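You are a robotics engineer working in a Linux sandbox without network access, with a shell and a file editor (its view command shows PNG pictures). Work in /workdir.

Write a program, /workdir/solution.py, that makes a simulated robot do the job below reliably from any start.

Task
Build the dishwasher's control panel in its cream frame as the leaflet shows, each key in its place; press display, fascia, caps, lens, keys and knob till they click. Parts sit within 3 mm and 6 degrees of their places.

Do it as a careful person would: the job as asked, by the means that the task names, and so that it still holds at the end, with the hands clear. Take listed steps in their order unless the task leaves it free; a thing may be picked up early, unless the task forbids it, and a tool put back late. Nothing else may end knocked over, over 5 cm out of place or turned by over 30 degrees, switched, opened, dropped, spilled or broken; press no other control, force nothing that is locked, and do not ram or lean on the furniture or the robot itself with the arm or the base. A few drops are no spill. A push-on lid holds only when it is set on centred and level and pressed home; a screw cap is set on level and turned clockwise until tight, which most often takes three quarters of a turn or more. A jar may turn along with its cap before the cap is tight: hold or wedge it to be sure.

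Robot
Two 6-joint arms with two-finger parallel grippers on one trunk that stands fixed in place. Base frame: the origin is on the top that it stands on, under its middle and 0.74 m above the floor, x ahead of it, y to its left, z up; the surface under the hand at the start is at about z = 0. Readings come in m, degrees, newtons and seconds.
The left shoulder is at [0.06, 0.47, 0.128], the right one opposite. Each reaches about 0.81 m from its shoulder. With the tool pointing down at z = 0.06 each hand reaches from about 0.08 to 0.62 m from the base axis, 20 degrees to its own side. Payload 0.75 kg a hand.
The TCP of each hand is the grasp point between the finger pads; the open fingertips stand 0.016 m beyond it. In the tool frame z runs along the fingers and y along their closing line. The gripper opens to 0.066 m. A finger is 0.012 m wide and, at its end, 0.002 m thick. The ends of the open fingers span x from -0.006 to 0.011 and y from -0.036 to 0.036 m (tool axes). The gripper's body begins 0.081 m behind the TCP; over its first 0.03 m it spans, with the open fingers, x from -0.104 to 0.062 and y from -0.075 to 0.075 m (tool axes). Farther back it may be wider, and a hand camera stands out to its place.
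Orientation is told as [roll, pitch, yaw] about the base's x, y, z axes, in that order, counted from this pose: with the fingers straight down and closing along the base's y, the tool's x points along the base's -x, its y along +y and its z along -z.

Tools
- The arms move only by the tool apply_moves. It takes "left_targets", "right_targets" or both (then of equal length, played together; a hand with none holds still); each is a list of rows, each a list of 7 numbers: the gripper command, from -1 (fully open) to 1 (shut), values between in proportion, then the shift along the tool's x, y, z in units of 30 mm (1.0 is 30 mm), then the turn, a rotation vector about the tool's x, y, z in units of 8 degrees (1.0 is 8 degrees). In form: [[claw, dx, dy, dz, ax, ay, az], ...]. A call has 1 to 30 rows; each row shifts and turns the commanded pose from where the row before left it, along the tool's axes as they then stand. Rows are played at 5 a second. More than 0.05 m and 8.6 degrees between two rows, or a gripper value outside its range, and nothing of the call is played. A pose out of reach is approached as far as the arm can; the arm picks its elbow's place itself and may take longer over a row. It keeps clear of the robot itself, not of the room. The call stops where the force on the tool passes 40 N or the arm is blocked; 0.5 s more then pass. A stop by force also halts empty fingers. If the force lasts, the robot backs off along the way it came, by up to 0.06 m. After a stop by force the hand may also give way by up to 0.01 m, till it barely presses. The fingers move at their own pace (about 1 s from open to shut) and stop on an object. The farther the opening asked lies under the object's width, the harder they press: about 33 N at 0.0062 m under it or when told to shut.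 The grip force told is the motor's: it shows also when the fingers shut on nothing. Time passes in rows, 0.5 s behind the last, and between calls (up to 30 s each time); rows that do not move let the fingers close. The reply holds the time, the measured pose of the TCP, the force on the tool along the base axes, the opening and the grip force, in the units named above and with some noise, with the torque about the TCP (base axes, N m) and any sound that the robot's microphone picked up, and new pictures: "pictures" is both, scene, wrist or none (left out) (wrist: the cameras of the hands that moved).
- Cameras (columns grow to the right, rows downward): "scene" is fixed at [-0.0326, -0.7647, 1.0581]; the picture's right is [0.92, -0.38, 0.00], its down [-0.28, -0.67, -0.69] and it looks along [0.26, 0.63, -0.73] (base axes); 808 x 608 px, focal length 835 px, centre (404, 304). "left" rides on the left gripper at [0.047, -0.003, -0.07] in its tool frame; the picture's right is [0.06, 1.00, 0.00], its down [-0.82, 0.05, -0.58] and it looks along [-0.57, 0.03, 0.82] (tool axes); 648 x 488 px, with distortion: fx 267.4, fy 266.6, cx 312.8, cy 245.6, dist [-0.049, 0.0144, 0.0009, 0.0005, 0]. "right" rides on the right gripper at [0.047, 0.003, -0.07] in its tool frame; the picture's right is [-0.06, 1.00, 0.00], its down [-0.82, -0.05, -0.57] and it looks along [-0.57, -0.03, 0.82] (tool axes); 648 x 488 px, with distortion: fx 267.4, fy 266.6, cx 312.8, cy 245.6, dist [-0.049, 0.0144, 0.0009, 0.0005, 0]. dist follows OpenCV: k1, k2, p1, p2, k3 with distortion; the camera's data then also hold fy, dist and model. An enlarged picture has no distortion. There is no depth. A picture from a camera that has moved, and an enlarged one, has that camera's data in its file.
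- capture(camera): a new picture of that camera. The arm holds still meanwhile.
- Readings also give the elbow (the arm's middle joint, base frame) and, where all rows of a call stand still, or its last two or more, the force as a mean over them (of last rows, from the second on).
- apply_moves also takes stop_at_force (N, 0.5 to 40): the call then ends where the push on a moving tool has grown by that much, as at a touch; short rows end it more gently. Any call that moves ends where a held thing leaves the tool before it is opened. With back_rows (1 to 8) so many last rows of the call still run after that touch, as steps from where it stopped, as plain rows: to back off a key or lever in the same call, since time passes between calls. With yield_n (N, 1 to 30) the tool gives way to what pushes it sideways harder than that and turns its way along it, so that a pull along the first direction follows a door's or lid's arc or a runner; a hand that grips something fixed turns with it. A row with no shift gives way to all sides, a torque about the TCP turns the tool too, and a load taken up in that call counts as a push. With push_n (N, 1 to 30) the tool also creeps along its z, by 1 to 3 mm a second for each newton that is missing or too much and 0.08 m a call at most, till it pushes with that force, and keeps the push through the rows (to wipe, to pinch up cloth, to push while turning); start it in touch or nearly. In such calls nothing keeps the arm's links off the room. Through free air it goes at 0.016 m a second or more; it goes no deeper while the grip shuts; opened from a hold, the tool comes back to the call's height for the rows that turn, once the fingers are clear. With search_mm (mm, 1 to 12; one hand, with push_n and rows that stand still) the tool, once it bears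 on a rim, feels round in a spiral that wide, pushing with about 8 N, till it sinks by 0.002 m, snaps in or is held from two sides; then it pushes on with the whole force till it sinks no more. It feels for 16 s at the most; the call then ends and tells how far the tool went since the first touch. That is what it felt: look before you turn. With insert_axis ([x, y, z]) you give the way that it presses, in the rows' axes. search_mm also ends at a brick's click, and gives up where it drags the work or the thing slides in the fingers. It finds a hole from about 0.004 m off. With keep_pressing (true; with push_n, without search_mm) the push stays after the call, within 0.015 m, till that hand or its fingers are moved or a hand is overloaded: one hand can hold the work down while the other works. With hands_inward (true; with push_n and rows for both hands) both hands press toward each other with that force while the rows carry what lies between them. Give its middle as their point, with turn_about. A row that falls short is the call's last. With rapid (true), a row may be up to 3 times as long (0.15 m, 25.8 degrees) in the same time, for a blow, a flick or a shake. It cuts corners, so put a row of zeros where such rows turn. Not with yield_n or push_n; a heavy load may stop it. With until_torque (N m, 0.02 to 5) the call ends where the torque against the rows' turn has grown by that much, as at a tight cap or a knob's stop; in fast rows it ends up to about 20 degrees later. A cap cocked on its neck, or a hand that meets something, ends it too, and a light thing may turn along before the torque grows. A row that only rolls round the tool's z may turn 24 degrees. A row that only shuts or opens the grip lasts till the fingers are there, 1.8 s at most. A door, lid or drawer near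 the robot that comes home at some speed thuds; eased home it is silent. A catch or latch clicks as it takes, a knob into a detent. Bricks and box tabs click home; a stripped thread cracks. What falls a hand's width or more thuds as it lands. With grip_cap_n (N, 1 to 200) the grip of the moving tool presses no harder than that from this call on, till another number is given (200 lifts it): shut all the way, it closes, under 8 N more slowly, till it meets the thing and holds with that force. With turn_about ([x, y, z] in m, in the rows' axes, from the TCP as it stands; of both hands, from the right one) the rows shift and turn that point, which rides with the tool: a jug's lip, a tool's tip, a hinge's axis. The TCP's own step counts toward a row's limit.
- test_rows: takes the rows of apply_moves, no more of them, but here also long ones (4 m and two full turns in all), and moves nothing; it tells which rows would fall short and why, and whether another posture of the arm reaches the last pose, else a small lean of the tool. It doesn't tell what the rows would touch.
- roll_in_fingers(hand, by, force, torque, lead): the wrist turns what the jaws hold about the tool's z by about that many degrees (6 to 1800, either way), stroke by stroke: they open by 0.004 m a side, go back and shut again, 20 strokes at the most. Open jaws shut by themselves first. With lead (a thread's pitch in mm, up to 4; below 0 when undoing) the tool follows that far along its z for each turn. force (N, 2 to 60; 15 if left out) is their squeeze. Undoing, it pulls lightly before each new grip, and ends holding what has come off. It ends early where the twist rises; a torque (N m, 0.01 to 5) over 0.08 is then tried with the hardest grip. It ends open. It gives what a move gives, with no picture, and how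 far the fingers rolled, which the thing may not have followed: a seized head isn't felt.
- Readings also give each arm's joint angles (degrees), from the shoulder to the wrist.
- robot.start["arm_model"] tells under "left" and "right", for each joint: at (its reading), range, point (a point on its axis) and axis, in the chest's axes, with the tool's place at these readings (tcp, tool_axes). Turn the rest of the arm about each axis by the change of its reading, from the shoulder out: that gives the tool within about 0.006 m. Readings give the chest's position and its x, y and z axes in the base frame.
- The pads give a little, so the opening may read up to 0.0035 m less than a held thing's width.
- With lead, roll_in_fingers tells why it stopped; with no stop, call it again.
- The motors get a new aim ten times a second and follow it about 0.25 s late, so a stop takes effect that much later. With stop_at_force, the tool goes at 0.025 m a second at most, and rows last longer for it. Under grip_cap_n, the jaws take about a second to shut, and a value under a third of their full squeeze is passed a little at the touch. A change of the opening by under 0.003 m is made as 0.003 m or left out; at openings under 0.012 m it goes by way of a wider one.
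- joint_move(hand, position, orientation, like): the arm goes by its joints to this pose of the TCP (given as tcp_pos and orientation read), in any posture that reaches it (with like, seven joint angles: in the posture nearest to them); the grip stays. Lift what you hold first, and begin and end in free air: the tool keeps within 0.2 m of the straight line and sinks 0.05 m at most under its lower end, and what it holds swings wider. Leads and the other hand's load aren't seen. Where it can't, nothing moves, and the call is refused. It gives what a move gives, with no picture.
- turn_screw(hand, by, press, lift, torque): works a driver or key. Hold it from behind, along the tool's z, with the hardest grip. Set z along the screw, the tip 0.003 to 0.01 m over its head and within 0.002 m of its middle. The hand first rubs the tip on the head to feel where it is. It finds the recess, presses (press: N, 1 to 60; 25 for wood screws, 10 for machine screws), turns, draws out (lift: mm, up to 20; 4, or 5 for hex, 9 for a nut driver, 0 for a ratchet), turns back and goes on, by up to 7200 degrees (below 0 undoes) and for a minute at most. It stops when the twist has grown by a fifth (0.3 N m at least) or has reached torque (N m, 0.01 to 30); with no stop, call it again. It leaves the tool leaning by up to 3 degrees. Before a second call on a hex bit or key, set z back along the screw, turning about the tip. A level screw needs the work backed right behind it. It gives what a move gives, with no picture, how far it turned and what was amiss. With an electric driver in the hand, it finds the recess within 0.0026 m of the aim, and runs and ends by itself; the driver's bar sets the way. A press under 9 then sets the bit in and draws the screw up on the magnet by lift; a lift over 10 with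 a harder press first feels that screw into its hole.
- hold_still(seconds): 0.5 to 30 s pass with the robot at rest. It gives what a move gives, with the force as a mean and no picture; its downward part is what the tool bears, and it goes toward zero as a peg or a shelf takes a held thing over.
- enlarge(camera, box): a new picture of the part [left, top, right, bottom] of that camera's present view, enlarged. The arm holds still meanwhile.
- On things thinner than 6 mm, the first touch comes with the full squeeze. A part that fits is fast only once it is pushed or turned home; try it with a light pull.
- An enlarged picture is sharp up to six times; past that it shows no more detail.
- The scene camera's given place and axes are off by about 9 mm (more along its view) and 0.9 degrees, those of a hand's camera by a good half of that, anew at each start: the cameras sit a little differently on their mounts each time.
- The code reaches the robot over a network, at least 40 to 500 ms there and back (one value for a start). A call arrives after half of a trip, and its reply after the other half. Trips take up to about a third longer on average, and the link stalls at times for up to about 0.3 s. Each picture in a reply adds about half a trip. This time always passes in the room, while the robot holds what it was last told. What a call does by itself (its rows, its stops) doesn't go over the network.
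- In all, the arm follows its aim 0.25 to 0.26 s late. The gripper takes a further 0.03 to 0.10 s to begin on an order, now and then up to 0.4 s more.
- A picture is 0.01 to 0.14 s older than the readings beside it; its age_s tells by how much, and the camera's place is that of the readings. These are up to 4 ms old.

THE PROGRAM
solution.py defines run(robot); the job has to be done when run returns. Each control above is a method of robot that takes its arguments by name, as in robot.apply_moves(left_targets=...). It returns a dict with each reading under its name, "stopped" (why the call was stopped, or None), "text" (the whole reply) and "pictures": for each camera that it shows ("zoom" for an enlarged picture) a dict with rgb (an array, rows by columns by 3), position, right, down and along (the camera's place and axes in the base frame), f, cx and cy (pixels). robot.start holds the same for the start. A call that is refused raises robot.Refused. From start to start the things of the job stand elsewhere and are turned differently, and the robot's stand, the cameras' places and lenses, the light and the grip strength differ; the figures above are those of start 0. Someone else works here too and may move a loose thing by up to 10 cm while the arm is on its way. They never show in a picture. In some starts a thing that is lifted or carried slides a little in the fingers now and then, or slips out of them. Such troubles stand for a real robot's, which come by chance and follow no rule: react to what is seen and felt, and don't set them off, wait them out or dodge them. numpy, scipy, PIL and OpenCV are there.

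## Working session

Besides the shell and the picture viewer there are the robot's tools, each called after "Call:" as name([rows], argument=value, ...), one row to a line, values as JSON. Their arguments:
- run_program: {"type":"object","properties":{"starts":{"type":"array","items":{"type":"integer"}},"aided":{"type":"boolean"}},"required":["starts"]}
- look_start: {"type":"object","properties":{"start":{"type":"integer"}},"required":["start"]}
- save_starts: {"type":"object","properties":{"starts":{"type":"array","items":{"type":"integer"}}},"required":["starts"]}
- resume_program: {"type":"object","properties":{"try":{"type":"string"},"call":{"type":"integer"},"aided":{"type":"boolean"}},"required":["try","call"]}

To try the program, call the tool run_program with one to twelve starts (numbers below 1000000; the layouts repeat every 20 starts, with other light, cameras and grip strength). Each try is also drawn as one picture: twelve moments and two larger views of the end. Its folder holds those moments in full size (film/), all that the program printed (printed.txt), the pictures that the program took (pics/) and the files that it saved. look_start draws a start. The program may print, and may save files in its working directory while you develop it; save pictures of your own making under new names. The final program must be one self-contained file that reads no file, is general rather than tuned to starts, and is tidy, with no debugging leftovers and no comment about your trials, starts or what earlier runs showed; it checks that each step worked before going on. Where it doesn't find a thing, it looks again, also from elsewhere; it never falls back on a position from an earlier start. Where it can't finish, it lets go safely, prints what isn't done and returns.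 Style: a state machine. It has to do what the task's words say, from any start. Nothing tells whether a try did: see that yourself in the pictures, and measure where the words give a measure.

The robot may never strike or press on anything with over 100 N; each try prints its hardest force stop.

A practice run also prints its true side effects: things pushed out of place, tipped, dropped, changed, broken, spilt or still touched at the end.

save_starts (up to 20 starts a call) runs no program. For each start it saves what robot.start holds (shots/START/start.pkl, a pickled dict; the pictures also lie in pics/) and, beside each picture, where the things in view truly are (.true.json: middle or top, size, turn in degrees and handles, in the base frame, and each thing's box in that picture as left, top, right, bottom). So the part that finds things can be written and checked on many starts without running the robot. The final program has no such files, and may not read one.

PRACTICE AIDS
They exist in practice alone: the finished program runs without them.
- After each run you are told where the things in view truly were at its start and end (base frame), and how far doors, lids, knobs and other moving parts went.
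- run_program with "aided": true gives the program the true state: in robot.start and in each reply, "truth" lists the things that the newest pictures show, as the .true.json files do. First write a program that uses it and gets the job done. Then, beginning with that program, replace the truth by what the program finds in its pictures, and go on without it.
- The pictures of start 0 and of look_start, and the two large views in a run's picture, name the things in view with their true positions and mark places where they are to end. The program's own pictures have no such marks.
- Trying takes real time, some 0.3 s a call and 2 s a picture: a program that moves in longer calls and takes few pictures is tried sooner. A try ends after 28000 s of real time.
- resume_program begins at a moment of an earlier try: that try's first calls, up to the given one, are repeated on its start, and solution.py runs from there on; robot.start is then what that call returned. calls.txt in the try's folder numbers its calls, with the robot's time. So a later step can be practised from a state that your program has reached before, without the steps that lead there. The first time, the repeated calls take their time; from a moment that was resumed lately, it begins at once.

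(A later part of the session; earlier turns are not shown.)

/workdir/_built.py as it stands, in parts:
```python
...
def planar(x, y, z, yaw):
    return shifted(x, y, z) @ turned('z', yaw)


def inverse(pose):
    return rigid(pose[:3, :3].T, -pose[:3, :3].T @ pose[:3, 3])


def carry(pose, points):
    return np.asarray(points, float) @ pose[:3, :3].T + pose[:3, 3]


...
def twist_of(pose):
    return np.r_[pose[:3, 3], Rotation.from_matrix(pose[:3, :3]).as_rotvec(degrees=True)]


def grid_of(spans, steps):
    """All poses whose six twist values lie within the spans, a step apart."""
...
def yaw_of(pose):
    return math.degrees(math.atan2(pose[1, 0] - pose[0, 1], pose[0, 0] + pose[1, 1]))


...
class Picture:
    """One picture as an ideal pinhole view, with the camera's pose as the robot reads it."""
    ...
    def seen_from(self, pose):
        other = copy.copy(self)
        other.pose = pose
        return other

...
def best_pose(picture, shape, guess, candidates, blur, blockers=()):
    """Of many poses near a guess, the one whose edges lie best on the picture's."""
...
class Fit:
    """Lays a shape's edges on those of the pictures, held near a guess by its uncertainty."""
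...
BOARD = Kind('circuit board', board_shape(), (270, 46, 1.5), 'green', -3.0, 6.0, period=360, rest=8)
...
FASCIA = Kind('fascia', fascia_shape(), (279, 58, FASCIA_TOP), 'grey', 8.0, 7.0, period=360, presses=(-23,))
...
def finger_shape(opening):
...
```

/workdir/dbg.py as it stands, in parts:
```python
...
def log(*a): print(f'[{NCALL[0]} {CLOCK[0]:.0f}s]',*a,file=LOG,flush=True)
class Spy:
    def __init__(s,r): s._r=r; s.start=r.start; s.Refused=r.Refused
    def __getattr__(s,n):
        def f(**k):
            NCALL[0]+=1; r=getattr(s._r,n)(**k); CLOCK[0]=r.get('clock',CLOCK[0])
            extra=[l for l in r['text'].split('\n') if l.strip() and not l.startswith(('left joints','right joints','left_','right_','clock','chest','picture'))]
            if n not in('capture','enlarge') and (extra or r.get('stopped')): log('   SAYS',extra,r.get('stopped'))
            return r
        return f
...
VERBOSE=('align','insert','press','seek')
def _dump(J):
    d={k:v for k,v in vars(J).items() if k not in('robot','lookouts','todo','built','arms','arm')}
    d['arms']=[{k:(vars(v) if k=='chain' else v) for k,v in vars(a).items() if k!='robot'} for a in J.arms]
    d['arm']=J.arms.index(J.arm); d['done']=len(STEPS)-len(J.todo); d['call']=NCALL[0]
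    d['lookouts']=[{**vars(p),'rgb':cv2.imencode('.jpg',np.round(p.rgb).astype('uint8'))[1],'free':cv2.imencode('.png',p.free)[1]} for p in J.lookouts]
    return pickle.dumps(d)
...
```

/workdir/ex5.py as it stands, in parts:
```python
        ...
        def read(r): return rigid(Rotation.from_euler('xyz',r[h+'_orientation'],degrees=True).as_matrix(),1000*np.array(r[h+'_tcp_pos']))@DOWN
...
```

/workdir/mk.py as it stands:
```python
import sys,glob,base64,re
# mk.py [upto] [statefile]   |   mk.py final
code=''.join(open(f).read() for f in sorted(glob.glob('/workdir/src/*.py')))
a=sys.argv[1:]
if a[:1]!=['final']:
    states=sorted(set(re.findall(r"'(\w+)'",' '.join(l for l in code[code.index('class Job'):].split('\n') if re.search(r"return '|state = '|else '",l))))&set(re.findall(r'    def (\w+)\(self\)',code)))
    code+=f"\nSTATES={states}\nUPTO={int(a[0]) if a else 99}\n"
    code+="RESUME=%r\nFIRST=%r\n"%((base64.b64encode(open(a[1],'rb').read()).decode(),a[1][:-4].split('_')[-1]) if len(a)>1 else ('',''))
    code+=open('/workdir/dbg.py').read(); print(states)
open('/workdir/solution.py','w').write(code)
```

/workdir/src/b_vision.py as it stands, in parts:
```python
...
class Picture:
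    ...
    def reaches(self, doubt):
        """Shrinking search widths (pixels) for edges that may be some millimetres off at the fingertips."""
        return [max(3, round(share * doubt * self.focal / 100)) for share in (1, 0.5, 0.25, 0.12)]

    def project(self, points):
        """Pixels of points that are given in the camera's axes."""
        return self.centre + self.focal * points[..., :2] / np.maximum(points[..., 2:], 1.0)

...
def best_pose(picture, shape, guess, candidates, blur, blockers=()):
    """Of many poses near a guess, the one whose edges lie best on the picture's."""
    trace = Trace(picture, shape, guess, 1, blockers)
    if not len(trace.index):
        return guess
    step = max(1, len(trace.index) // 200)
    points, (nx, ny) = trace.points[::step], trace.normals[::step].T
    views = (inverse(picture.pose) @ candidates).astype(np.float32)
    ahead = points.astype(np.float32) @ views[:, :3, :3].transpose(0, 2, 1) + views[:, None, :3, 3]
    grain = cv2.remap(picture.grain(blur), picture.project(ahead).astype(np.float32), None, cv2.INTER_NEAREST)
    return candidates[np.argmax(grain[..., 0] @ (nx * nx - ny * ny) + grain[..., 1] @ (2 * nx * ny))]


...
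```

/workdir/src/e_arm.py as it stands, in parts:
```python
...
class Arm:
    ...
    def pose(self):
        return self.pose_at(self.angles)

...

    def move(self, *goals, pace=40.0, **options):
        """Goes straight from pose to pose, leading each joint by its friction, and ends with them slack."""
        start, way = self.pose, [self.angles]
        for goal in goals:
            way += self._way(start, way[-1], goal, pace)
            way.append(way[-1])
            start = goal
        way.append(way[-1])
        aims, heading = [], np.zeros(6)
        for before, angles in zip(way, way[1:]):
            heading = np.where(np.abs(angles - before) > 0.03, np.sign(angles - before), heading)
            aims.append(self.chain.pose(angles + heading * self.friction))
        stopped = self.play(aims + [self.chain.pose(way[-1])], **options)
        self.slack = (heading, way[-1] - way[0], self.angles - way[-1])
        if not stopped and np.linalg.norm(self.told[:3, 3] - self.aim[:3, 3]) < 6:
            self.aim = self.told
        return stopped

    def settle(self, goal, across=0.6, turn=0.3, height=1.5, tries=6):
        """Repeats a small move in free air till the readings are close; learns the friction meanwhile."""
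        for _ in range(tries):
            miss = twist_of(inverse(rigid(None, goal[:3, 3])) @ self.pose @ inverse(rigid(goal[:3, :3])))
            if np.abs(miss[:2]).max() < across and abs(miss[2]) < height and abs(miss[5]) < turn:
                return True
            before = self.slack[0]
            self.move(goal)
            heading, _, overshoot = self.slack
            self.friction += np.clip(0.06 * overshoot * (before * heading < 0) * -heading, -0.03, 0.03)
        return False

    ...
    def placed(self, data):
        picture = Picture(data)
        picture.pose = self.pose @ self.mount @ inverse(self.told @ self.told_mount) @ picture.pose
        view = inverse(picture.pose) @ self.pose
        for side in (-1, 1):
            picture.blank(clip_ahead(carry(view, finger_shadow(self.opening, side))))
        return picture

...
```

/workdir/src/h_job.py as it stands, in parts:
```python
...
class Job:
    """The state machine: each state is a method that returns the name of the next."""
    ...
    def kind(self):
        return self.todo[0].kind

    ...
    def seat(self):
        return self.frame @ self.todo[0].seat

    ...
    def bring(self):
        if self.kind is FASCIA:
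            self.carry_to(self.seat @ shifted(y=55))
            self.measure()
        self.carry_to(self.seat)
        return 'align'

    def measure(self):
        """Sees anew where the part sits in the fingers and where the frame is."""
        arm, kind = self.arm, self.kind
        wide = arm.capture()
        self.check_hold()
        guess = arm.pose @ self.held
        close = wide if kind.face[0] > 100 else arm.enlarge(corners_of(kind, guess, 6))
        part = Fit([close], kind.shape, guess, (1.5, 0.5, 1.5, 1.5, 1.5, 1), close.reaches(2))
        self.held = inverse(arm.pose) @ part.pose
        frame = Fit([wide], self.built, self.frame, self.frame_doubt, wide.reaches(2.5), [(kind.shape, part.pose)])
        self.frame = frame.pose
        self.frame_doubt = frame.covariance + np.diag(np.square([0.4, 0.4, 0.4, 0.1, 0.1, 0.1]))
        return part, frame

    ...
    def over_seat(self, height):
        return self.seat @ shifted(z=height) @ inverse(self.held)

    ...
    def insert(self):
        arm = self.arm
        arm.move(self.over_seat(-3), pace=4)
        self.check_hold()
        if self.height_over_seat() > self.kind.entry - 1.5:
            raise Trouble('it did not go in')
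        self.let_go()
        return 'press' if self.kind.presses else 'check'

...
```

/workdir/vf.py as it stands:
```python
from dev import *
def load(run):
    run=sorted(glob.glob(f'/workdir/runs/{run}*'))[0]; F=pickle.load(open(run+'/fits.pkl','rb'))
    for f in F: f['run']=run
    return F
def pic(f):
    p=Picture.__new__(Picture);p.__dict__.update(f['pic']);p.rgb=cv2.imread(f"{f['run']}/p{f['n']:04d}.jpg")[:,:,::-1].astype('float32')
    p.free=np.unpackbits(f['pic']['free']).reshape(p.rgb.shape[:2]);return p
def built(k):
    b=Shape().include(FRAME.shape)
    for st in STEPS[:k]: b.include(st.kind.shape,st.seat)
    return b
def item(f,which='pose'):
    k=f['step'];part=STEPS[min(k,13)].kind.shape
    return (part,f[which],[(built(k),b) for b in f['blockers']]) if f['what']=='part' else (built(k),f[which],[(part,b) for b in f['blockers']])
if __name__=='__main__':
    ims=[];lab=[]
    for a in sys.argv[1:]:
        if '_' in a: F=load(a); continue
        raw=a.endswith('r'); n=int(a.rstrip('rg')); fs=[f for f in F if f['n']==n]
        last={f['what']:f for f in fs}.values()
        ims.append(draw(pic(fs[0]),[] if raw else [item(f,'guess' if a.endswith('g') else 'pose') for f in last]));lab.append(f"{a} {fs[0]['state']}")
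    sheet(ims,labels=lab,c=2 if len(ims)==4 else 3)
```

```bash
cd /workdir && git add -A src mk.py dbg.py vf.py dev.py >/dev/null 2>&1; git -c user.name=me -c user.email=me@x commit -qm "first state machine" ; cat runs/011_start1/log.txt; cat runs/011_start1/calls.txt | cut -c1-200 | tail -30; ls runs/011_start1/pics; cat t5.py
```

```text
[0 0s] SURVEY circuit board left
[1 4s]    SAYS ["right joints allow a turn about the tool's z of: [170.0, -170.0]"] None
[2 7s]    SAYS ["left joints allow a turn about the tool's z of: [170.0, -170.0]"] None
[3 11s]    SAYS ["right joints allow a turn about the tool's z of: [110.0, -240.0]"] None
[5 14s]    SAYS ["right joints allow a turn about the tool's z of: [120.0, -230.0]"] None
[7 19s]    SAYS ["right joints allow a turn about the tool's z of: [200.0, -150.0]"] None
[9 21s]    SAYS ["right joints allow a turn about the tool's z of: [190.0, -150.0]"] None
[11 28s]    SAYS ["right joints allow a turn about the tool's z of: [30.0, -310.0]"] None
[13 32s]    SAYS ["right joints allow a turn about the tool's z of: [110.0, -240.0]"] None
[15 36s]    SAYS ["right joints allow a turn about the tool's z of: [120.0, -220.0]"] None
[17 38s]    SAYS ["right joints allow a turn about the tool's z of: [140.0, -210.0]"] None
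[19 41s]    SAYS ["right joints allow a turn about the tool's z of: [170.0, -170.0]"] None
[20 44s]    SAYS ["left joints allow a turn about the tool's z of: [220.0, -120.0]"] None
[22 47s]    SAYS ["left joints allow a turn about the tool's z of: [210.0, -130.0]"] None
[24 52s]    SAYS ["left joints allow a turn about the tool's z of: [140.0, -210.0]"] None
[26 54s]    SAYS ["left joints allow a turn about the tool's z of: [140.0, -210.0]"] None
[28 60s]    SAYS ["left joints allow a turn about the tool's z of: [300.0, -40.0]"] None
[30 65s]    SAYS ["left joints allow a turn about the tool's z of: [230.0, -110.0]"] None
[32 68s]    SAYS ["left joints allow a turn about the tool's z of: [200.0, -140.0]"] None
[34 70s]    SAYS ["left joints allow a turn about the tool's z of: [190.0, -150.0]"] None
[35 70s] FIND circuit board left
[35 70s] APPROACH circuit board left
[36 79s]    SAYS ["left joints allow a turn about the tool's z of: [110.0, -230.0]"] None
[37 79s]    fit part p37 n=708 share=0.98 moved [-0.26 -0.06  0.06  0.31 -0.15 -0.39] sd [0.08 0.03 0.13]
[37 79s] GRASP circuit board left
[38 81s]    SAYS ["left joints allow a turn about the tool's z of: [110.0, -230.0]"] None
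[39 83s]    SAYS ["left joints allow a turn about the tool's z of: [110.0, -230.0]"] None
[40 84s]    SAYS ["left joints allow a turn about the tool's z of: [110.0, -230.0]"] None
[40 84s] BRING circuit board left
[41 88s]    SAYS ["left joints allow a turn about the tool's z of: [140.0, -200.0]"] None
[41 88s] ALIGN circuit board left
[42 88s]    fit part p42 n=623 share=0.49 moved [-0.66 -0.22  1.24 -0.65  0.4  -0.48] sd [0.11 0.05 0.2 ]
[42 88s]    fit built p42 n=184 share=0.99 moved [ 6.49  0.2  -3.96 -0.05 -0.36  0.03] sd [0.91 0.13 0.34]
[43 89s]    SAYS ["left joints allow a turn about the tool's z of: [140.0, -200.0]"] None
[43 89s]    play 5  [ 0.05  1.57 16.28  0.17 -0.18 -0.19] F [ 2.  -3.   7.4] open 45
[44 89s]    fit part p44 n=617 share=0.70 moved [-1.   -0.86  1.49  2.53  0.26  0.31] sd [0.08 0.03 0.11]
[44 89s]    fit built p44 n=253 share=0.75 moved [ 0.57 -0.12  0.24 -0.    0.16  0.06] sd [0.5  0.09 0.13]
[45 91s]    SAYS ["left joints allow a turn about the tool's z of: [140.0, -200.0]"] None
[45 91s]    play 4  [ 1.22  0.79 13.44  0.31 -0.68  0.12] F [ 1.1 -1.8  7.6] open 45
[46 92s]    SAYS ["left joints allow a turn about the tool's z of: [140.0, -200.0]"] None
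[46 92s]    play 4  [ 1.45  0.88 13.32  0.42 -0.29  0.1 ] F [-0.5  0.4  9.7] open 45
[47 94s]    SAYS ["left joints allow a turn about the tool's z of: [140.0, -200.0]"] None
[47 94s]    play 4  [ 1.45  0.91 13.04  0.3  -0.88  0.03] F [ 1.1 -1.4 13.2] open 45
[48 95s]    SAYS ["left joints allow a turn about the tool's z of: [140.0, -200.0]"] None
[48 95s]    play 4  [ 1.36  0.96 13.03  0.22 -0.28  0.1 ] F [ 0.6 -3.5 16.1] open 45
[49 97s]    SAYS ["left joints allow a turn about the tool's z of: [140.0, -200.0]"] None
[49 97s]    play 4  [ 1.71  0.87 12.95  0.12 -0.58  0.01] F [-0.4 -0.7 15.2] open 45
[50 98s]    SAYS ["left joints allow a turn about the tool's z of: [140.0, -200.0]"] None
[50 98s]    play 4  [ 1.47  0.79 12.92  0.42 -0.39  0.11] F [ 0.4 -0.5 18.7] open 45
[51 100s]    SAYS ["left joints allow a turn about the tool's z of: [140.0, -200.0]"] None
[51 100s]    play 4  [ 1.2   0.65 12.86  0.02 -0.47  0.01] F [ 0.3  1.5 20. ] open 45
[52 101s]    SAYS ["left joints allow a turn about the tool's z of: [140.0, -200.0]"] None
[52 101s]    play 4  [ 0.9   0.85 12.46  0.02 -0.47  0.01] F [-0.8  1.1 25.1] open 45
[52 101s] INSERT circuit board left
[53 102s]    SAYS ["left joints allow a turn about the tool's z of: [140.0, -200.0]", 'stops so far: 1, the hardest at 51 N', 'stopped in row 4 (left hand): the force on the tool passed its limit at 51 N (the readings are from after the stop); the commanded pose is now the measured one'] stopped in row 4 (left hand): the force on the tool passed its limit at 51 N (the readings are from after the stop); the commanded pose is now the measured one
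[53 102s]    play 7  [ 0.97  0.61 11.12  0.51 -0.49  0.22] F [-0.2  0.5  1.6] open 45
[53 102s] TROUBLE it did not go in
[53 102s] friction [array([0.14, 0.7 , 0.4 , 0.15, 0.18, 0.12]), array([0.15, 0.7 , 0.42, 0.2 , 0.2 , 0.15])]
24 51.5 s apply_moves
25 51.6 s capture
26 53.8 s apply_moves
27 53.9 s capture
28 60.5 s apply_moves
29 60.6 s capture
30 64.8 s apply_moves
31 64.8 s capture
32 68.2 s apply_moves
33 68.3 s capture
34 70.4 s apply_moves
35 70.5 s capture
36 79.2 s apply_moves
37 79.3 s enlarge
38 81.0 s apply_moves
39 82.6 s apply_moves
40 84.0 s apply_moves
41 87.5 s apply_moves
42 87.6 s capture
43 89.4 s apply_moves
44 89.5 s capture
45 91.0 s apply_moves
46 92.5 s apply_moves
47 93.9 s apply_moves
48 95.3 s apply_moves
49 96.7 s apply_moves
50 98.1 s apply_moves
51 99.5 s apply_moves
52 101.0 s apply_moves
53 102.4 s apply_moves
000_left.json
000_left.png
000_right.json
000_right.png
000_scene.json
000_scene.png
005_right.json
005_right.png
008_right.json
008_right.png
010_right.json
010_right.png
013_right.json
013_right.png
016_right.json
016_right.png
018_right.json
018_right.png
021_right.json
021_right.png
023_right.json
023_right.png
027_left.json
027_left.png
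029_left.json
029_left.png
032_left.json
032_left.png
034_left.json
034_left.png
037_left.json
037_left.png
039_left.json
039_left.png
042_left.json
042_left.png
044_left.json
044_left.png
047_zoom.json
047_zoom.png
053_left.json
053_left.png
055_left.json
055_left.png
from vf import *
F=load('011_start1');ims=[]
for f in (F[0],F[1],F[3]):
    p=pic(f); p.free[:]=1; it=[]
    for side in (-1,1):
        s=Shape(1.0);c=finger_corners(f['opening'],side); s.line(c[0],c[1]+0.2*(c[0]-c[1]));s.line(c[3]+0.3*(c[4]-c[3]),c[4])
        r=Fit([p],s,f['hand'],(1,3,0.01,.01,.01,.01),(10,6,4,3)); print(f['opening'],side,twist_of(inverse(f['hand'])@r.pose)[:2],r.share); it.append((s,r.pose))
    if f['n']>40:
        g=f['hand']@inverse(F[1]['hand'])@F[1]['guess']; p=pic(f)
        r=best_pose(p,BOARD.shape,g,g@grid_of((3,3,4,3,1,1),(1,0.6,1,3,1,1)),1.5)
        fit=Fit([p],BOARD.shape,r,(2,2,2,2,2,1),(6,4,3,3)); print(twist_of(inverse(g)@r),twist_of(inverse(g)@fit.pose),fit.share,twist_of(inverse(fit.pose)@f['hand'])[:3])bash: git: command not found
```

View /workdir/start0/pics/000_scene.png

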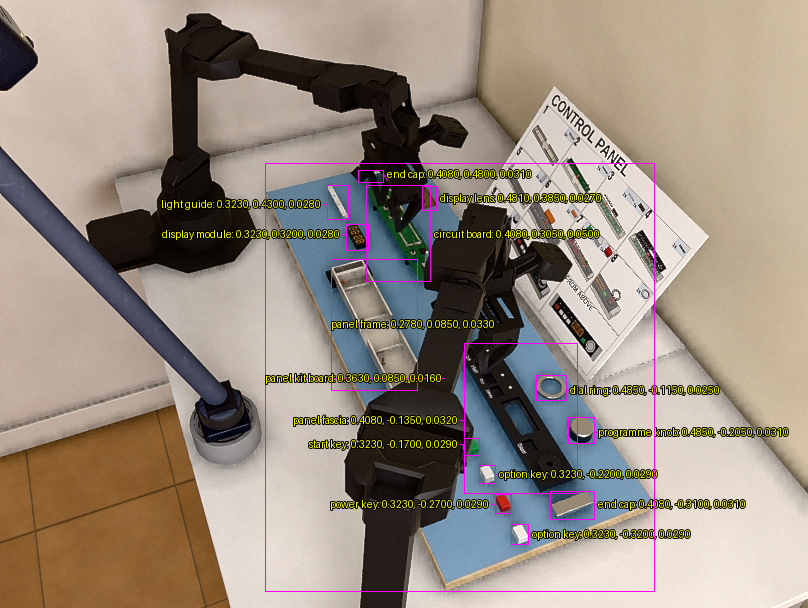

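```bash
cd /workdir && mkdir -p bak && cp -r src bak/src_011 && cat > t6.py <<'E'
from dev import *
import json
def rawpic(path):
    d=json.load(open(path[:-4]+'.json')); d['rgb']=cv2.imread(path)[:,:,::-1]; return d
if __name__=='__main__':
  for run in('011_start1','011_start0'):
    st=pickle.load(open(glob.glob(f'runs/{run}/s*_find.pkl')[0],'rb'))
    for a in st['arms']:
        print(run,a['side'],a['errors'])
        for f in sorted(glob.glob(f"runs/{run}/pics/*_{a['side']}.png"))[:9]:
            p=Picture(rawpic(f)).seen_from(np.eye(4))
            g=inverse(a['mount'])
            sh=finger_shape(66)
            r=best_pose(p,sh,g,g@grid_of((5,5,5,0,0,0),[0.7]*6),1.5)
            fit=Fit([p],sh,g,(8,8,8,1,1,1),(5,3,3),start=r)
            print('  ',f[-12:],twist_of(inverse(g)@fit.pose),round(fit.share,2),np.sqrt(np.diag(fit.covariance)))
E
python3 t6.py; cat runs/011_start1/pics/047_zoom.json; cat runs/011_start1/pics/053_left.json
```

```text
011_start1 left [ 4.18 29.07  0.41 -2.7  -0.36  0.51  1.63 -1.3   2.79  0.66 -6.07  1.87  0.03  0.1  -0.36]
   000_left.png [ 0.09 -0.04 -0.09  0.24 -0.09 -0.  ] 0.99 [0.15 0.11 0.22 0.43 0.44 0.32]
   027_left.png [ 0.08 -0.04 -0.05  0.26 -0.06  0.01] 0.99 [0.15 0.1  0.22 0.43 0.44 0.32]
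   029_left.png [ 0.05 -0.07  0.06  0.24 -0.1  -0.03] 0.92 [0.16 0.11 0.24 0.44 0.46 0.33]
   032_left.png [ 0.11 -0.02 -0.13  0.2  -0.01  0.  ] 1.0 [0.15 0.1  0.22 0.43 0.44 0.32]
   034_left.png [ 0.09 -0.04 -0.09  0.11  0.01 -0.05] 1.0 [0.15 0.11 0.22 0.44 0.44 0.32]
   037_left.png [ 0.1   0.04 -0.05  0.32 -0.06  0.11] 0.97 [0.15 0.11 0.22 0.44 0.45 0.32]
   039_left.png [ 0.1  -0.06 -0.02  0.14  0.04 -0.06] 1.0 [0.15 0.1  0.22 0.43 0.44 0.32]
   042_left.png [ 0.09  0.03  0.05  0.3  -0.16  0.17] 0.98 [0.16 0.11 0.23 0.44 0.45 0.32]
   044_left.png [ 0.1  -0.01 -0.1   0.19 -0.03  0.  ] 1.0 [0.15 0.1  0.22 0.43 0.44 0.32]
011_start1 right [ 9.48 26.01 -1.49 -4.91 -0.57  0.1   4.93 -1.1  -3.23  1.91 -3.94  3.32 -0.06 -0.59  0.41]
   00_right.png [ 0.06  0.02 -0.01 -0.18 -0.04 -0.05] 0.98 [0.15 0.09 0.22 0.41 0.43 0.27]
   05_right.png [ 0.06  0.03  0.01 -0.14  0.   -0.04] 0.98 [0.15 0.1  0.22 0.42 0.43 0.27]
   08_right.png [ 0.05  0.02 -0.03 -0.22 -0.06 -0.09] 1.0 [0.14 0.09 0.21 0.41 0.41 0.27]
   10_right.png [ 0.05  0.03 -0.03 -0.15 -0.05 -0.03] 1.0 [0.14 0.09 0.21 0.41 0.41 0.27]
   13_right.png [ 0.05  0.04 -0.01 -0.12 -0.02 -0.02] 1.0 [0.14 0.09 0.21 0.41 0.41 0.27]
   16_right.png [ 0.05 -0.01 -0.02 -0.29 -0.05 -0.13] 1.0 [0.14 0.09 0.21 0.41 0.41 0.27]
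   18_right.png [ 0.08  0.04  0.03 -0.07  0.07  0.02] 0.95 [0.15 0.1  0.21 0.41 0.43 0.28]
   21_right.png [ 0.16 -0.01 -0.13 -0.36  0.11 -0.22] 0.85 [0.16 0.11 0.26 0.45 0.45 0.3 ]
   23_right.png [ 0.07 -0.01 -0.07 -0.2  -0.03 -0.09] 0.98 [0.14 0.09 0.21 0.41 0.41 0.27]
011_start0 left [-8.55 20.72 -1.69 -1.99 -0.27 -0.49  0.37 -1.13  1.74  3.29  1.84 -1.31  0.46 -0.09 -0.34]
   000_left.png [-0.1  -0.04  0.16  0.23  0.1  -0.02] 0.91 [0.15 0.1  0.26 0.44 0.48 0.28]
   027_left.png [-0.15 -0.02  0.06  0.24 -0.07  0.01] 1.0 [0.15 0.09 0.24 0.42 0.44 0.25]
   030_left.png [-0.16 -0.03  0.12  0.24 -0.11 -0.  ] 0.96 [0.15 0.09 0.25 0.43 0.45 0.25]
   032_left.png [-0.13 -0.01  0.01  0.18 -0.05 -0.02] 1.0 [0.15 0.09 0.24 0.42 0.44 0.25]
   035_left.png [-0.13 -0.02  0.05  0.1  -0.   -0.06] 1.0 [0.15 0.09 0.24 0.42 0.44 0.25]
   038_left.png [-0.14  0.01  0.04  0.24 -0.08  0.02] 1.0 [0.15 0.09 0.24 0.42 0.44 0.25]
   040_left.png [-0.03 -0.04  0.14  0.15  0.27 -0.06] 0.95 [0.16 0.09 0.24 0.42 0.46 0.27]
   043_left.png [-0.15  0.    0.08  0.25 -0.14  0.04] 0.99 [0.15 0.09 0.24 0.42 0.44 0.25]
   045_left.png [-0.15  0.01  0.06  0.21 -0.04 -0.  ] 0.98 [0.15 0.09 0.24 0.42 0.44 0.25]
011_start0 right [-5.03 21.1   0.17 -1.51  0.3  -0.47 -2.03  1.65  2.76 -5.45 -2.03  5.95 -0.08  0.49  0.72]
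   00_right.png [ 0.07  0.   -0.01 -0.27  0.08 -0.04] 0.96 [0.14 0.1  0.22 0.42 0.42 0.27]
   05_right.png [ 0.02  0.03 -0.05 -0.24 -0.04  0.  ] 1.0 [0.13 0.09 0.2  0.39 0.4  0.25]
   08_right.png [ 0.04  0.01 -0.06 -0.22  0.    0.03] 1.0 [0.13 0.09 0.2  0.39 0.4  0.25]
   10_right.png [ 0.03  0.04 -0.06 -0.19 -0.05  0.05] 1.0 [0.13 0.09 0.2  0.39 0.4  0.25]
   13_right.png [ 0.03  0.06 -0.04 -0.16 -0.02  0.08] 1.0 [0.13 0.09 0.2  0.39 0.4  0.25]
   16_right.png [ 0.02  0.01 -0.02 -0.28 -0.04 -0.01] 1.0 [0.13 0.09 0.2  0.4  0.4  0.25]
   18_right.png [ 0.03 -0.   -0.   -0.23 -0.04 -0.04] 0.95 [0.14 0.09 0.2  0.4  0.42 0.26]
   21_right.png [ 0.04 -0.03 -0.   -0.34 -0.02 -0.1 ] 0.93 [0.14 0.1  0.22 0.41 0.42 0.26]
   23_right.png [ 0.02 -0.01 -0.05 -0.24 -0.05 -0.02] 0.98 [0.13 0.09 0.2  0.39 0.4  0.25]
{"position": [0.4069, 0.2979, 0.1418], "right": [0.9991, -0.0419, -0.0057], "down": [-0.0321, -0.8382, 0.5444], "along": [-0.0276, -0.5438, -0.8387], "f": 265.9, "cx": 300.2, "cy": 255.9, "age_s": 0.022}{"position": [0.2786, 0.0773, 0.1378], "right": [0.9998, -0.0107, 0.0127], "down": [-0.0159, -0.8411, 0.5406], "along": [0.005, -0.5408, -0.8411], "f": 267.4, "cx": 312.8, "cy": 245.6, "fy": 266.6, "dist": [-0.049, 0.0144, 0.0009, 0.0005, 0], "model": "radial", "age_s": 0.037}
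```

```bash
cd /workdir && cat > t7.py <<'E'
from vf import *
for run in('011_start1','011_start0'):
    st=pickle.load(open(glob.glob(f'runs/{run}/s*_find.pkl')[0],'rb')); a=st['arms'][0]
    for f in load(run):
        print(run,f['n'],twist_of(inverse(f['hand'])@f['pic']['pose']@inverse(a['mount'])))
E
python3 t7.py; cat runs/011_start1/pics/000_left.json; echo; ls runs/006_start0/pics | head -20; cat $(ls runs/006_start0/pics/*zoom.json | head -2); grep -n "capture" ex*.py exlib.py | head; head -c 1500 runs/011_start1/printed.txt
```

```text
011_start1 37 [-1.64 -1.23 -0.19 -0.06 -0.21 -0.01]
011_start1 42 [-1.34 -1.31 -0.4   0.   -0.19 -0.04]
011_start1 42 [-1.34 -1.31 -0.4   0.   -0.19 -0.04]
011_start1 44 [-1.29 -1.5  -0.25 -0.01 -0.21 -0.03]
011_start1 44 [-1.29 -1.5  -0.25 -0.01 -0.21 -0.03]
011_start0 37 [-0.91  0.6  -0.04 -0.04  0.04 -0.03]
{"position": [0.2799, 0.1279, 0.3372], "right": [-0.0553, 0.9984, 0.0127], "down": [0.8228, 0.0384, 0.567], "along": [0.5655, 0.0418, -0.8237], "f": 267.4, "cx": 312.8, "cy": 245.6, "fy": 266.6, "dist": [-0.049, 0.0144, 0.0009, 0.0005, 0], "model": "radial", "age_s": 0.04}
000_left.json
000_left.png
000_right.json
000_right.png
000_scene.json
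000_scene.png
006_left.json
006_left.png
007_zoom.json
007_zoom.png
008_zoom.json
008_zoom.png
012_left.json
012_left.png
013_zoom.json
013_zoom.png
014_zoom.json
014_zoom.png
018_left.json
018_left.png
{"position": [0.2523, 0.1695, 0.201], "right": [-0.0572, 0.9983, 0.0094], "down": [0.8212, 0.0417, 0.5693], "along": [0.5679, 0.0403, -0.8222], "f": 621.5, "cx": 315.3, "cy": 556.6, "age_s": 0.016}{"position": [0.2523, 0.1695, 0.201], "right": [-0.0572, 0.9983, 0.0093], "down": [0.8211, 0.0418, 0.5693], "along": [0.5679, 0.0403, -0.8221], "f": 1173.8, "cx": -88.1, "cy": 804.0, "age_s": 0.05}ex4.py:21:        r=x.call('capture',camera='left');z=x.zoomat('left',[0.33,-0.06,0.14],0.12,r['pictures']['left'])
ex6.py:12:            a.move(hand(x,y,z,yaw,lean)); p=a.capture(); ok=cal.add(p)
ex6.py:18:            a.move(hand(x,y0+sg*280,200,0,0)); look.append(a.capture())
exlib.py:48:    r=x.call('capture',camera=h); cam=r['pictures'][h]; pics=[cam]
exlib.py:48:    r=x.call('capture',camera=h); cam=r['pictures'][h]; pics=[cam]
circuit board: it did not go in
```

```bash
cd /workdir && python3 -c "
import json
d=json.load(open('shots/0/pics/000_scene.true.json'))
print(type(d)); 
for t in (d if isinstance(d,list) else d.get('things',d)): print(t)
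" | cut -c1-330; ls shots/0 shots/0/pics; cat runs/011_start0/log.txt | tail -8 | cut -c1-400
```

```text
<class 'dict'>
{'name': 'circuit board', 'centre': [0.408, 0.305, 0.05], 'size': [0.27, 0.046, 0.04], 'yaw': -90.0, 'tilt': 0, 'foot_top_z': [0.03, 0.07], 'box': [366, 185, 430, 281]}
{'name': 'light guide', 'centre': [0.323, 0.43, 0.028], 'size': [0.096, 0.009, 0.012], 'yaw': -90.0, 'tilt': 0, 'foot_top_z': [0.022, 0.034], 'box': [327, 185, 348, 219]}
{'name': 'dial ring', 'centre': [0.485, -0.115, 0.025], 'size': [0.046, 0.046, 0.006], 'yaw': -90.0, 'tilt': 0, 'foot_top_z': [0.022, 0.028], 'box': [536, 375, 566, 400]}
{'name': 'display module', 'centre': [0.323, 0.32, 0.028], 'size': [0.056, 0.022, 0.011], 'yaw': -90.0, 'tilt': 0, 'foot_top_z': [0.022, 0.033], 'box': [346, 224, 368, 250]}
{'name': 'panel fascia', 'centre': [0.408, -0.135, 0.032], 'size': [0.279, 0.058, 0.02], 'yaw': -90.0, 'tilt': 0, 'foot_top_z': [0.022, 0.042], 'box': [464, 343, 577, 493]}
{'name': 'end cap', 'centre': [0.408, 0.48, 0.031], 'size': [0.02, 0.058, 0.017], 'yaw': -90.0, 'tilt': 0, 'foot_top_z': [0.022, 0.039], 'box': [358, 170, 383, 182]}
{'name': 'end cap', 'centre': [0.408, -0.31, 0.031], 'size': [0.02, 0.058, 0.017], 'yaw': -90.0, 'tilt': 0, 'foot_top_z': [0.022, 0.039], 'box': [550, 491, 594, 519]}
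{'name': 'display lens', 'centre': [0.481, 0.385, 0.027], 'size': [0.066, 0.03, 0.009], 'yaw': -90.0, 'tilt': 0, 'foot_top_z': [0.022, 0.031], 'box': [422, 186, 436, 210]}
{'name': 'power key', 'centre': [0.323, -0.27, 0.029], 'size': [0.02, 0.014, 0.014], 'yaw': -90.0, 'tilt': 0, 'foot_top_z': [0.022, 0.036], 'box': [495, 494, 511, 513]}
{'name': 'option key', 'centre': [0.323, -0.12, 0.029], 'size': [0.02, 0.014, 0.014], 'yaw': -90.0, 'tilt': 0, 'foot_top_z': [0.022, 0.036]}
{'name': 'option key', 'centre': [0.323, -0.22, 0.029], 'size': [0.02, 0.014, 0.014], 'yaw': -90.0, 'tilt': 0, 'foot_top_z': [0.022, 0.036], 'box': [479, 465, 495, 483]}
{'name': 'option key', 'centre': [0.323, -0.32, 0.029], 'size': [0.02, 0.014, 0.014], 'yaw': -90.0, 'tilt': 0, 'foot_top_z': [0.022, 0.036], 'box': [511, 524, 528, 544]}
{'name': 'start key', 'centre': [0.323, -0.17, 0.029], 'size': [0.02, 0.014, 0.014], 'yaw': -90.0, 'tilt': 0, 'foot_top_z': [0.022, 0.036], 'box': [464, 438, 479, 455]}
{'name': 'programme knob', 'centre': [0.485, -0.205, 0.031], 'size': [0.036, 0.036, 0.018], 'yaw': -90.0, 'tilt': 0, 'foot_top_z': [0.022, 0.04], 'box': [568, 417, 594, 443]}
{'name': 'panel frame', 'centre': [0.278, 0.085, 0.033], 'size': [0.32, 0.058, 0.022], 'yaw': -90.0, 'tilt': 0, 'foot_top_z': [0.022, 0.044], 'box': [331, 259, 417, 390]}
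{'name': 'panel kit board', 'centre': [0.363, 0.085, 0.016], 'size': [0.86, 0.32, 0.031], 'yaw': -90.0, 'tilt': 0, 'foot_top_z': [0.0, 0.031], 'box': [265, 163, 654, 591]}
shots/0:
pics
start.pkl

shots/0/pics:
000_left.json
000_left.png
000_left.true.json
000_right.json
000_right.png
000_right.true.json
000_scene.json
000_scene.png
000_scene.true.json
[37 82s] GRASP circuit board left
[38 84s]    SAYS ["left joints allow a turn about the tool's z of: [110.0, -240.0]"] None
[39 86s]    SAYS ["left joints allow a turn about the tool's z of: [110.0, -240.0]"] None
[40 88s]    SAYS ["left joints allow a turn about the tool's z of: [110.0, -240.0]"] None
[40 88s] BRING circuit board left
[41 91s]    SAYS ["left joints allow a turn about the tool's z of: [130.0, -210.0]", 'stopped in row 9 (left hand): the held thing left the tool; the commanded pose is now the measured one'] stopped in row 9 (left hand): the held thing left the tool; the commanded pose is now the measured one
[41 91s] TROUBLE it slipped out of the fingers
[41 91s] friction [array([0.14, 0.7 , 0.42, 0.2 , 0.2 , 0.15]), array([0.15, 0.7 , 0.42, 0.2 , 0.2 , 0.15])]
```

```bash
cd /workdir && python3 - <<'E'
import re
p='src/e_arm.py'; s=open(p).read()
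s=s.replace("picture.pose = self.pose @ self.mount @ inverse(self.told @ self.told_mount) @ picture.pose\n        view = inverse(picture.pose) @ self.pose\n","picture.pose = self.pose @ self.mount\n        view = inverse(self.mount)\n")
s=s.replace("def move(self, *goals, pace=40.0, **options):","def move(self, *goals, pace=40.0, free=True, **options):")
s=s.replace("if not stopped and np.linalg.norm(self.told[:3, 3] - self.aim[:3, 3]) < 6:","if free and np.linalg.norm(self.told[:3, 3] - self.aim[:3, 3]) < 25:")
s=s.replace("""        for _ in range(tries):
            miss =""","""        borne = self.force[2]
        for _ in range(tries):
            if self.force[2] > borne + 10:
                break
            miss =""")
open(p,'w').write(s)
p='src/b_vision.py'; s=open(p).read()
s=s.replace("""    views = (inverse(picture.pose) @ candidates).astype(np.float32)
    ahead = points.astype(np.float32) @ views[:, :3, :3].transpose(0, 2, 1) + views[:, None, :3, 3]
    grain = cv2.remap(picture.grain(blur), picture.project(ahead).astype(np.float32), None, cv2.INTER_NEAREST)
    return candidates[np.argmax(grain[..., 0] @ (nx * nx - ny * ny) + grain[..., 1] @ (2 * nx * ny))]
""","""    grain, merits = picture.grain(blur), []
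    for views in np.array_split((inverse(picture.pose) @ candidates).astype(np.float32), len(candidates) // 8000 + 1):
        ahead = points.astype(np.float32) @ views[:, :3, :3].transpose(0, 2, 1) + views[:, None, :3, 3]
        met = cv2.remap(grain, picture.project(ahead).astype(np.float32), None, cv2.INTER_NEAREST)
        merits.append(met[..., 0] @ (nx * nx - ny * ny) + met[..., 1] @ (2 * nx * ny))
    return candidates[np.argmax(np.concatenate(merits))]
""")
open(p,'w').write(s)
p='src/h_job.py'; s=open(p).read()
s=s.replace("""        part = Fit([close], kind.shape, guess, (1.5, 0.5, 1.5, 1.5, 1.5, 1), close.reaches(2))
""","""        part = Fit([close], kind.shape, guess, (1.5, 0.5, 1.5, 1.5, 1.5, 1), close.reaches(2))
""")
s=s.replace("        if self.kind is FASCIA:\n            self.carry_to","        if self.kind in (BOARD, FASCIA):\n            self.carry_to")
s=s.replace("arm.move(self.over_seat(-3), pace=4)","arm.move(self.over_seat(-3), pace=4, free=False)")
open(p,'w').write(s)
p='dbg.py'; s=open(p).read()
s=s.replace("""            extra=[l for l in r['text'].split('\\n') if l.strip() and not l.startswith(('left joints','right joints',""","""            if r.get('truth') and r.get('pictures') and STATE[0]!='survey': truth(r['truth'])
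            extra=[l for l in r['text'].split('\\n') if l.strip() and not l.startswith(('left joints','right joints','truth','stops so far',""")
s=s.replace("class Spy:","""NAMES={'circuit board':'circuit board','light guide':'light guide','display':'display module','fascia':'panel fascia','end cap':'end cap','lens':'display lens','power key':'power key','option key':'option key','start key':'start key','dial ring':'dial ring','knob':'programme knob'}
TF=[None]
def truth(T):
    J=JOB[0]
    for t in T:
        if t['name']=='panel frame': TF[0]=planar(1000*t['centre'][0],1000*t['centre'][1],22,t['yaw'])
    if TF[0] is None or not J.todo: return
    st=J.todo[0]; c=[]
    for t in T:
        if t['name']==NAMES[st.kind.name]:
            p=carry(inverse(TF[0]@st.seat),1000*np.array(t['centre'])); c.append((np.linalg.norm(p),p,t))
    if c:
        _,p,t=min(c,key=lambda q:q[0]); log('   TRUE %.1f %.1f foot %.1f top %.1f'%(p[0],p[1],*(1000*np.array(t['foot_top_z'])-22-st.seat[2,3])),'yaw',round(t['yaw']-yaw_of(TF[0]),2),'tilt',t['tilt'])
class Spy:""")
s=s.replace("if n not in('capture','enlarge') and (extra or r.get('stopped')): log('   SAYS',extra,r.get('stopped'))","if n not in('capture','enlarge') and extra: log('   SAYS',' | '.join(extra).replace('the commanded pose is now the measured one','').replace('(the readings are from after the stop)',''))\n            if n=='capture' and NCALL[0]<8: log([k for k in r])")
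s=s.replace("def _dump(J):","""_me=Job.measure
def _mea(J,*a,**k):
    r=_me(J,*a,**k); log('   EST',twist_of(inverse(J.seat)@J.arm.pose@J.held),'held',twist_of(J.grip@J.held)); return r
Job.measure=_mea
def _dump(J):""")
open(p,'w').write(s)
E
python3 mk.py 14
```

```text
['align', 'approach', 'bring', 'check', 'find', 'finish', 'grasp', 'hand_over', 'insert', 'press', 'survey']
```

Call:
run_program(starts=[0,1,2], aided=true)

```text
start 0: the program ran to its end; ended at 626 s after 340 calls; force stops 4, the hardest at 47 N; side effects: cp key3 is still touched; picture: runs/012_start0/film.png
truly, at the start (base frame, m): circuit board middle [0.408, 0.305, 0.05], turned -90.0 degrees; light guide middle [0.323, 0.43, 0.028], turned -90.0 degrees; dial ring middle [0.485, -0.115, 0.025], turned -90.0 degrees; display module middle [0.323, 0.32, 0.028], turned -90.0 degrees; panel fascia middle [0.408, -0.135, 0.032], turned -90.0 degrees; end cap middle [0.408, 0.48, 0.031], turned -90.0 degrees; end cap middle [0.408, -0.31, 0.031], turned -90.0 degrees; display lens middle [0.481, 0.385, 0.027], turned -90.0 degrees; power key middle [0.323, -0.27, 0.029], turned -90.0 degrees; option key middle [0.323, -0.12, 0.029], turned -90.0 degrees; option key middle [0.323, -0.22, 0.029], turned -90.0 degrees; option key middle [0.323, -0.32, 0.029], turned -90.0 degrees; start key middle [0.323, -0.17, 0.029], turned -90.0 degrees; programme knob middle [0.485, -0.205, 0.031], turned -90.0 degrees; panel frame middle [0.278, 0.085, 0.033], turned -90.0 degrees; panel kit board middle [0.363, 0.085, 0.016], turned -90.0 degrees
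truly, at the end (base frame, m): circuit board middle [0.278, 0.084, 0.05], turned -90.0 degrees; dial ring middle [0.485, -0.115, 0.025], turned -90.0 degrees; panel fascia middle [0.278, 0.084, 0.049], turned -90.0 degrees; end cap middle [0.278, 0.234, 0.046], turned -90.0 degrees; end cap middle [0.278, -0.066, 0.046], turned -90.0 degrees; display lens middle [0.28, 0.066, 0.052], turned -90.0 degrees; power key middle [0.269, 0.203, 0.054], turned -90.0 degrees; option key middle [0.269, 0.172, 0.054], turned -90.0 degrees; option key middle [0.269, 0.146, 0.054], turned -90.0 degrees; option key middle [0.323, -0.323, 0.029], turned -92.0 degrees; start key middle [0.323, -0.17, 0.029], turned -90.0 degrees; programme knob middle [0.485, -0.205, 0.031], turned -90.0 degrees; panel frame middle [0.278, 0.084, 0.033], turned -90.0 degrees; panel kit board middle [0.363, 0.084, 0.016], turned -90.0 degrees
Delay key: the fingers did not get hold of it

start 1: the program ran to its end; ended at 127 s after 68 calls; force stops 0; side effects: cp guide is still touched; picture: runs/012_start1/film.png
truly, at the start (base frame, m): circuit board middle [0.408, 0.255, 0.05], turned -90.0 degrees; light guide middle [0.323, 0.38, 0.028], turned -90.0 degrees; dial ring middle [0.485, -0.165, 0.025], turned -90.0 degrees; display module middle [0.323, 0.27, 0.028], turned -90.0 degrees; panel fascia middle [0.408, -0.185, 0.032], turned -90.0 degrees; end cap middle [0.408, 0.43, 0.031], turned -90.0 degrees; end cap middle [0.408, -0.36, 0.031], turned -90.0 degrees; display lens middle [0.481, 0.335, 0.027], turned -90.0 degrees; power key middle [0.323, -0.32, 0.029], turned -90.0 degrees; option key middle [0.323, -0.17, 0.029], turned -90.0 degrees; option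 key middle [0.323, -0.27, 0.029], turned -90.0 degrees; option key middle [0.323, -0.37, 0.029], turned -90.0 degrees; start key middle [0.323, -0.22, 0.029], turned -90.0 degrees; programme knob middle [0.485, -0.255, 0.031], turned -90.0 degrees; panel frame middle [0.278, 0.035, 0.033], turned -90.0 degrees; panel kit board middle [0.363, 0.035, 0.016], turned -90.0 degrees
truly, at the end (base frame, m): circuit board middle [0.279, 0.034, 0.05], turned -90.0 degrees; light guide middle [0.292, 0.107, 0.039], turned -90.0 degrees; dial ring middle [0.485, -0.165, 0.025], turned -90.0 degrees; display module middle [0.323, 0.27, 0.028], turned -90.0 degrees; panel fascia middle [0.408, -0.185, 0.032], turned -90.0 degrees; end cap middle [0.408, 0.43, 0.031], turned -90.0 degrees; end cap middle [0.408, -0.36, 0.031], turned -90.0 degrees; display lens middle [0.481, 0.335, 0.027], turned -90.0 degrees; power key middle [0.323, -0.32, 0.029], turned -90.0 degrees; option key middle [0.323, -0.17, 0.029], turned -90.0 degrees; option key middle [0.323, -0.27, 0.029], turned -90.0 degrees; option key middle [0.323, -0.37, 0.029], turned -90.0 degrees; start key middle [0.323, -0.22, 0.029], turned -90.0 degrees; programme knob middle [0.485, -0.255, 0.031], turned -90.0 degrees; panel frame middle [0.278, 0.035, 0.033], turned -90.0 degrees; panel kit board middle [0.363, 0.035, 0.016], turned -90.0 degrees
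light guide: it did not go in

start 2: the program ran to its end; ended at 41 s after 18 calls; force stops 0; side effects: none; picture: runs/012_start2/film.png
truly, at the start (base frame, m): circuit board middle [0.408, 0.205, 0.05], turned -90.0 degrees; light guide middle [0.323, 0.33, 0.028], turned -90.0 degrees; dial ring middle [0.485, -0.215, 0.025], turned -90.0 degrees; display module middle [0.323, 0.22, 0.028], turned -90.0 degrees; panel fascia middle [0.408, -0.235, 0.032], turned -90.0 degrees; end cap middle [0.408, 0.38, 0.031], turned -90.0 degrees; end cap middle [0.408, -0.41, 0.031], turned -90.0 degrees; display lens middle [0.481, 0.285, 0.027], turned -90.0 degrees; power key middle [0.323, -0.37, 0.029], turned -90.0 degrees; option key middle [0.323, -0.22, 0.029], turned -90.0 degrees; option key middle [0.323, -0.32, 0.029], turned -90.0 degrees; option key middle [0.323, -0.42, 0.029], turned -90.0 degrees; start key middle [0.323, -0.27, 0.029], turned -90.0 degrees; programme knob middle [0.485, -0.305, 0.031], turned -90.0 degrees; panel frame middle [0.278, -0.015, 0.033], turned -90.0 degrees; panel kit board middle [0.363, -0.015, 0.016], turned -90.0 degrees
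truly, at the end (base frame, m): circuit board middle [0.408, 0.205, 0.05], turned -90.0 degrees; light guide middle [0.323, 0.33, 0.028], turned -90.0 degrees; dial ring middle [0.485, -0.215, 0.025], turned -90.0 degrees; display module middle [0.323, 0.22, 0.028], turned -90.0 degrees; panel fascia middle [0.408, -0.235, 0.032], turned -90.0 degrees; end cap middle [0.408, 0.38, 0.031], turned -90.0 degrees; end cap middle [0.408, -0.41, 0.031], turned -90.0 degrees; display lens middle [0.481, 0.285, 0.027], turned -90.0 degrees; power key middle [0.323, -0.37, 0.029], turned -90.0 degrees; option key middle [0.323, -0.22, 0.029], turned -90.0 degrees; option key middle [0.323, -0.32, 0.029], turned -90.0 degrees; option key middle [0.323, -0.42, 0.029], turned -90.0 degrees; start key middle [0.323, -0.27, 0.029], turned -90.0 degrees; programme knob middle [0.485, -0.305, 0.031], turned -90.0 degrees; panel frame middle [0.278, -0.015, 0.033], turned -90.0 degrees; panel kit board middle [0.363, -0.015, 0.016], turned -90.0 degrees
circuit board: the right camera cannot make out the frame and the fingers
```

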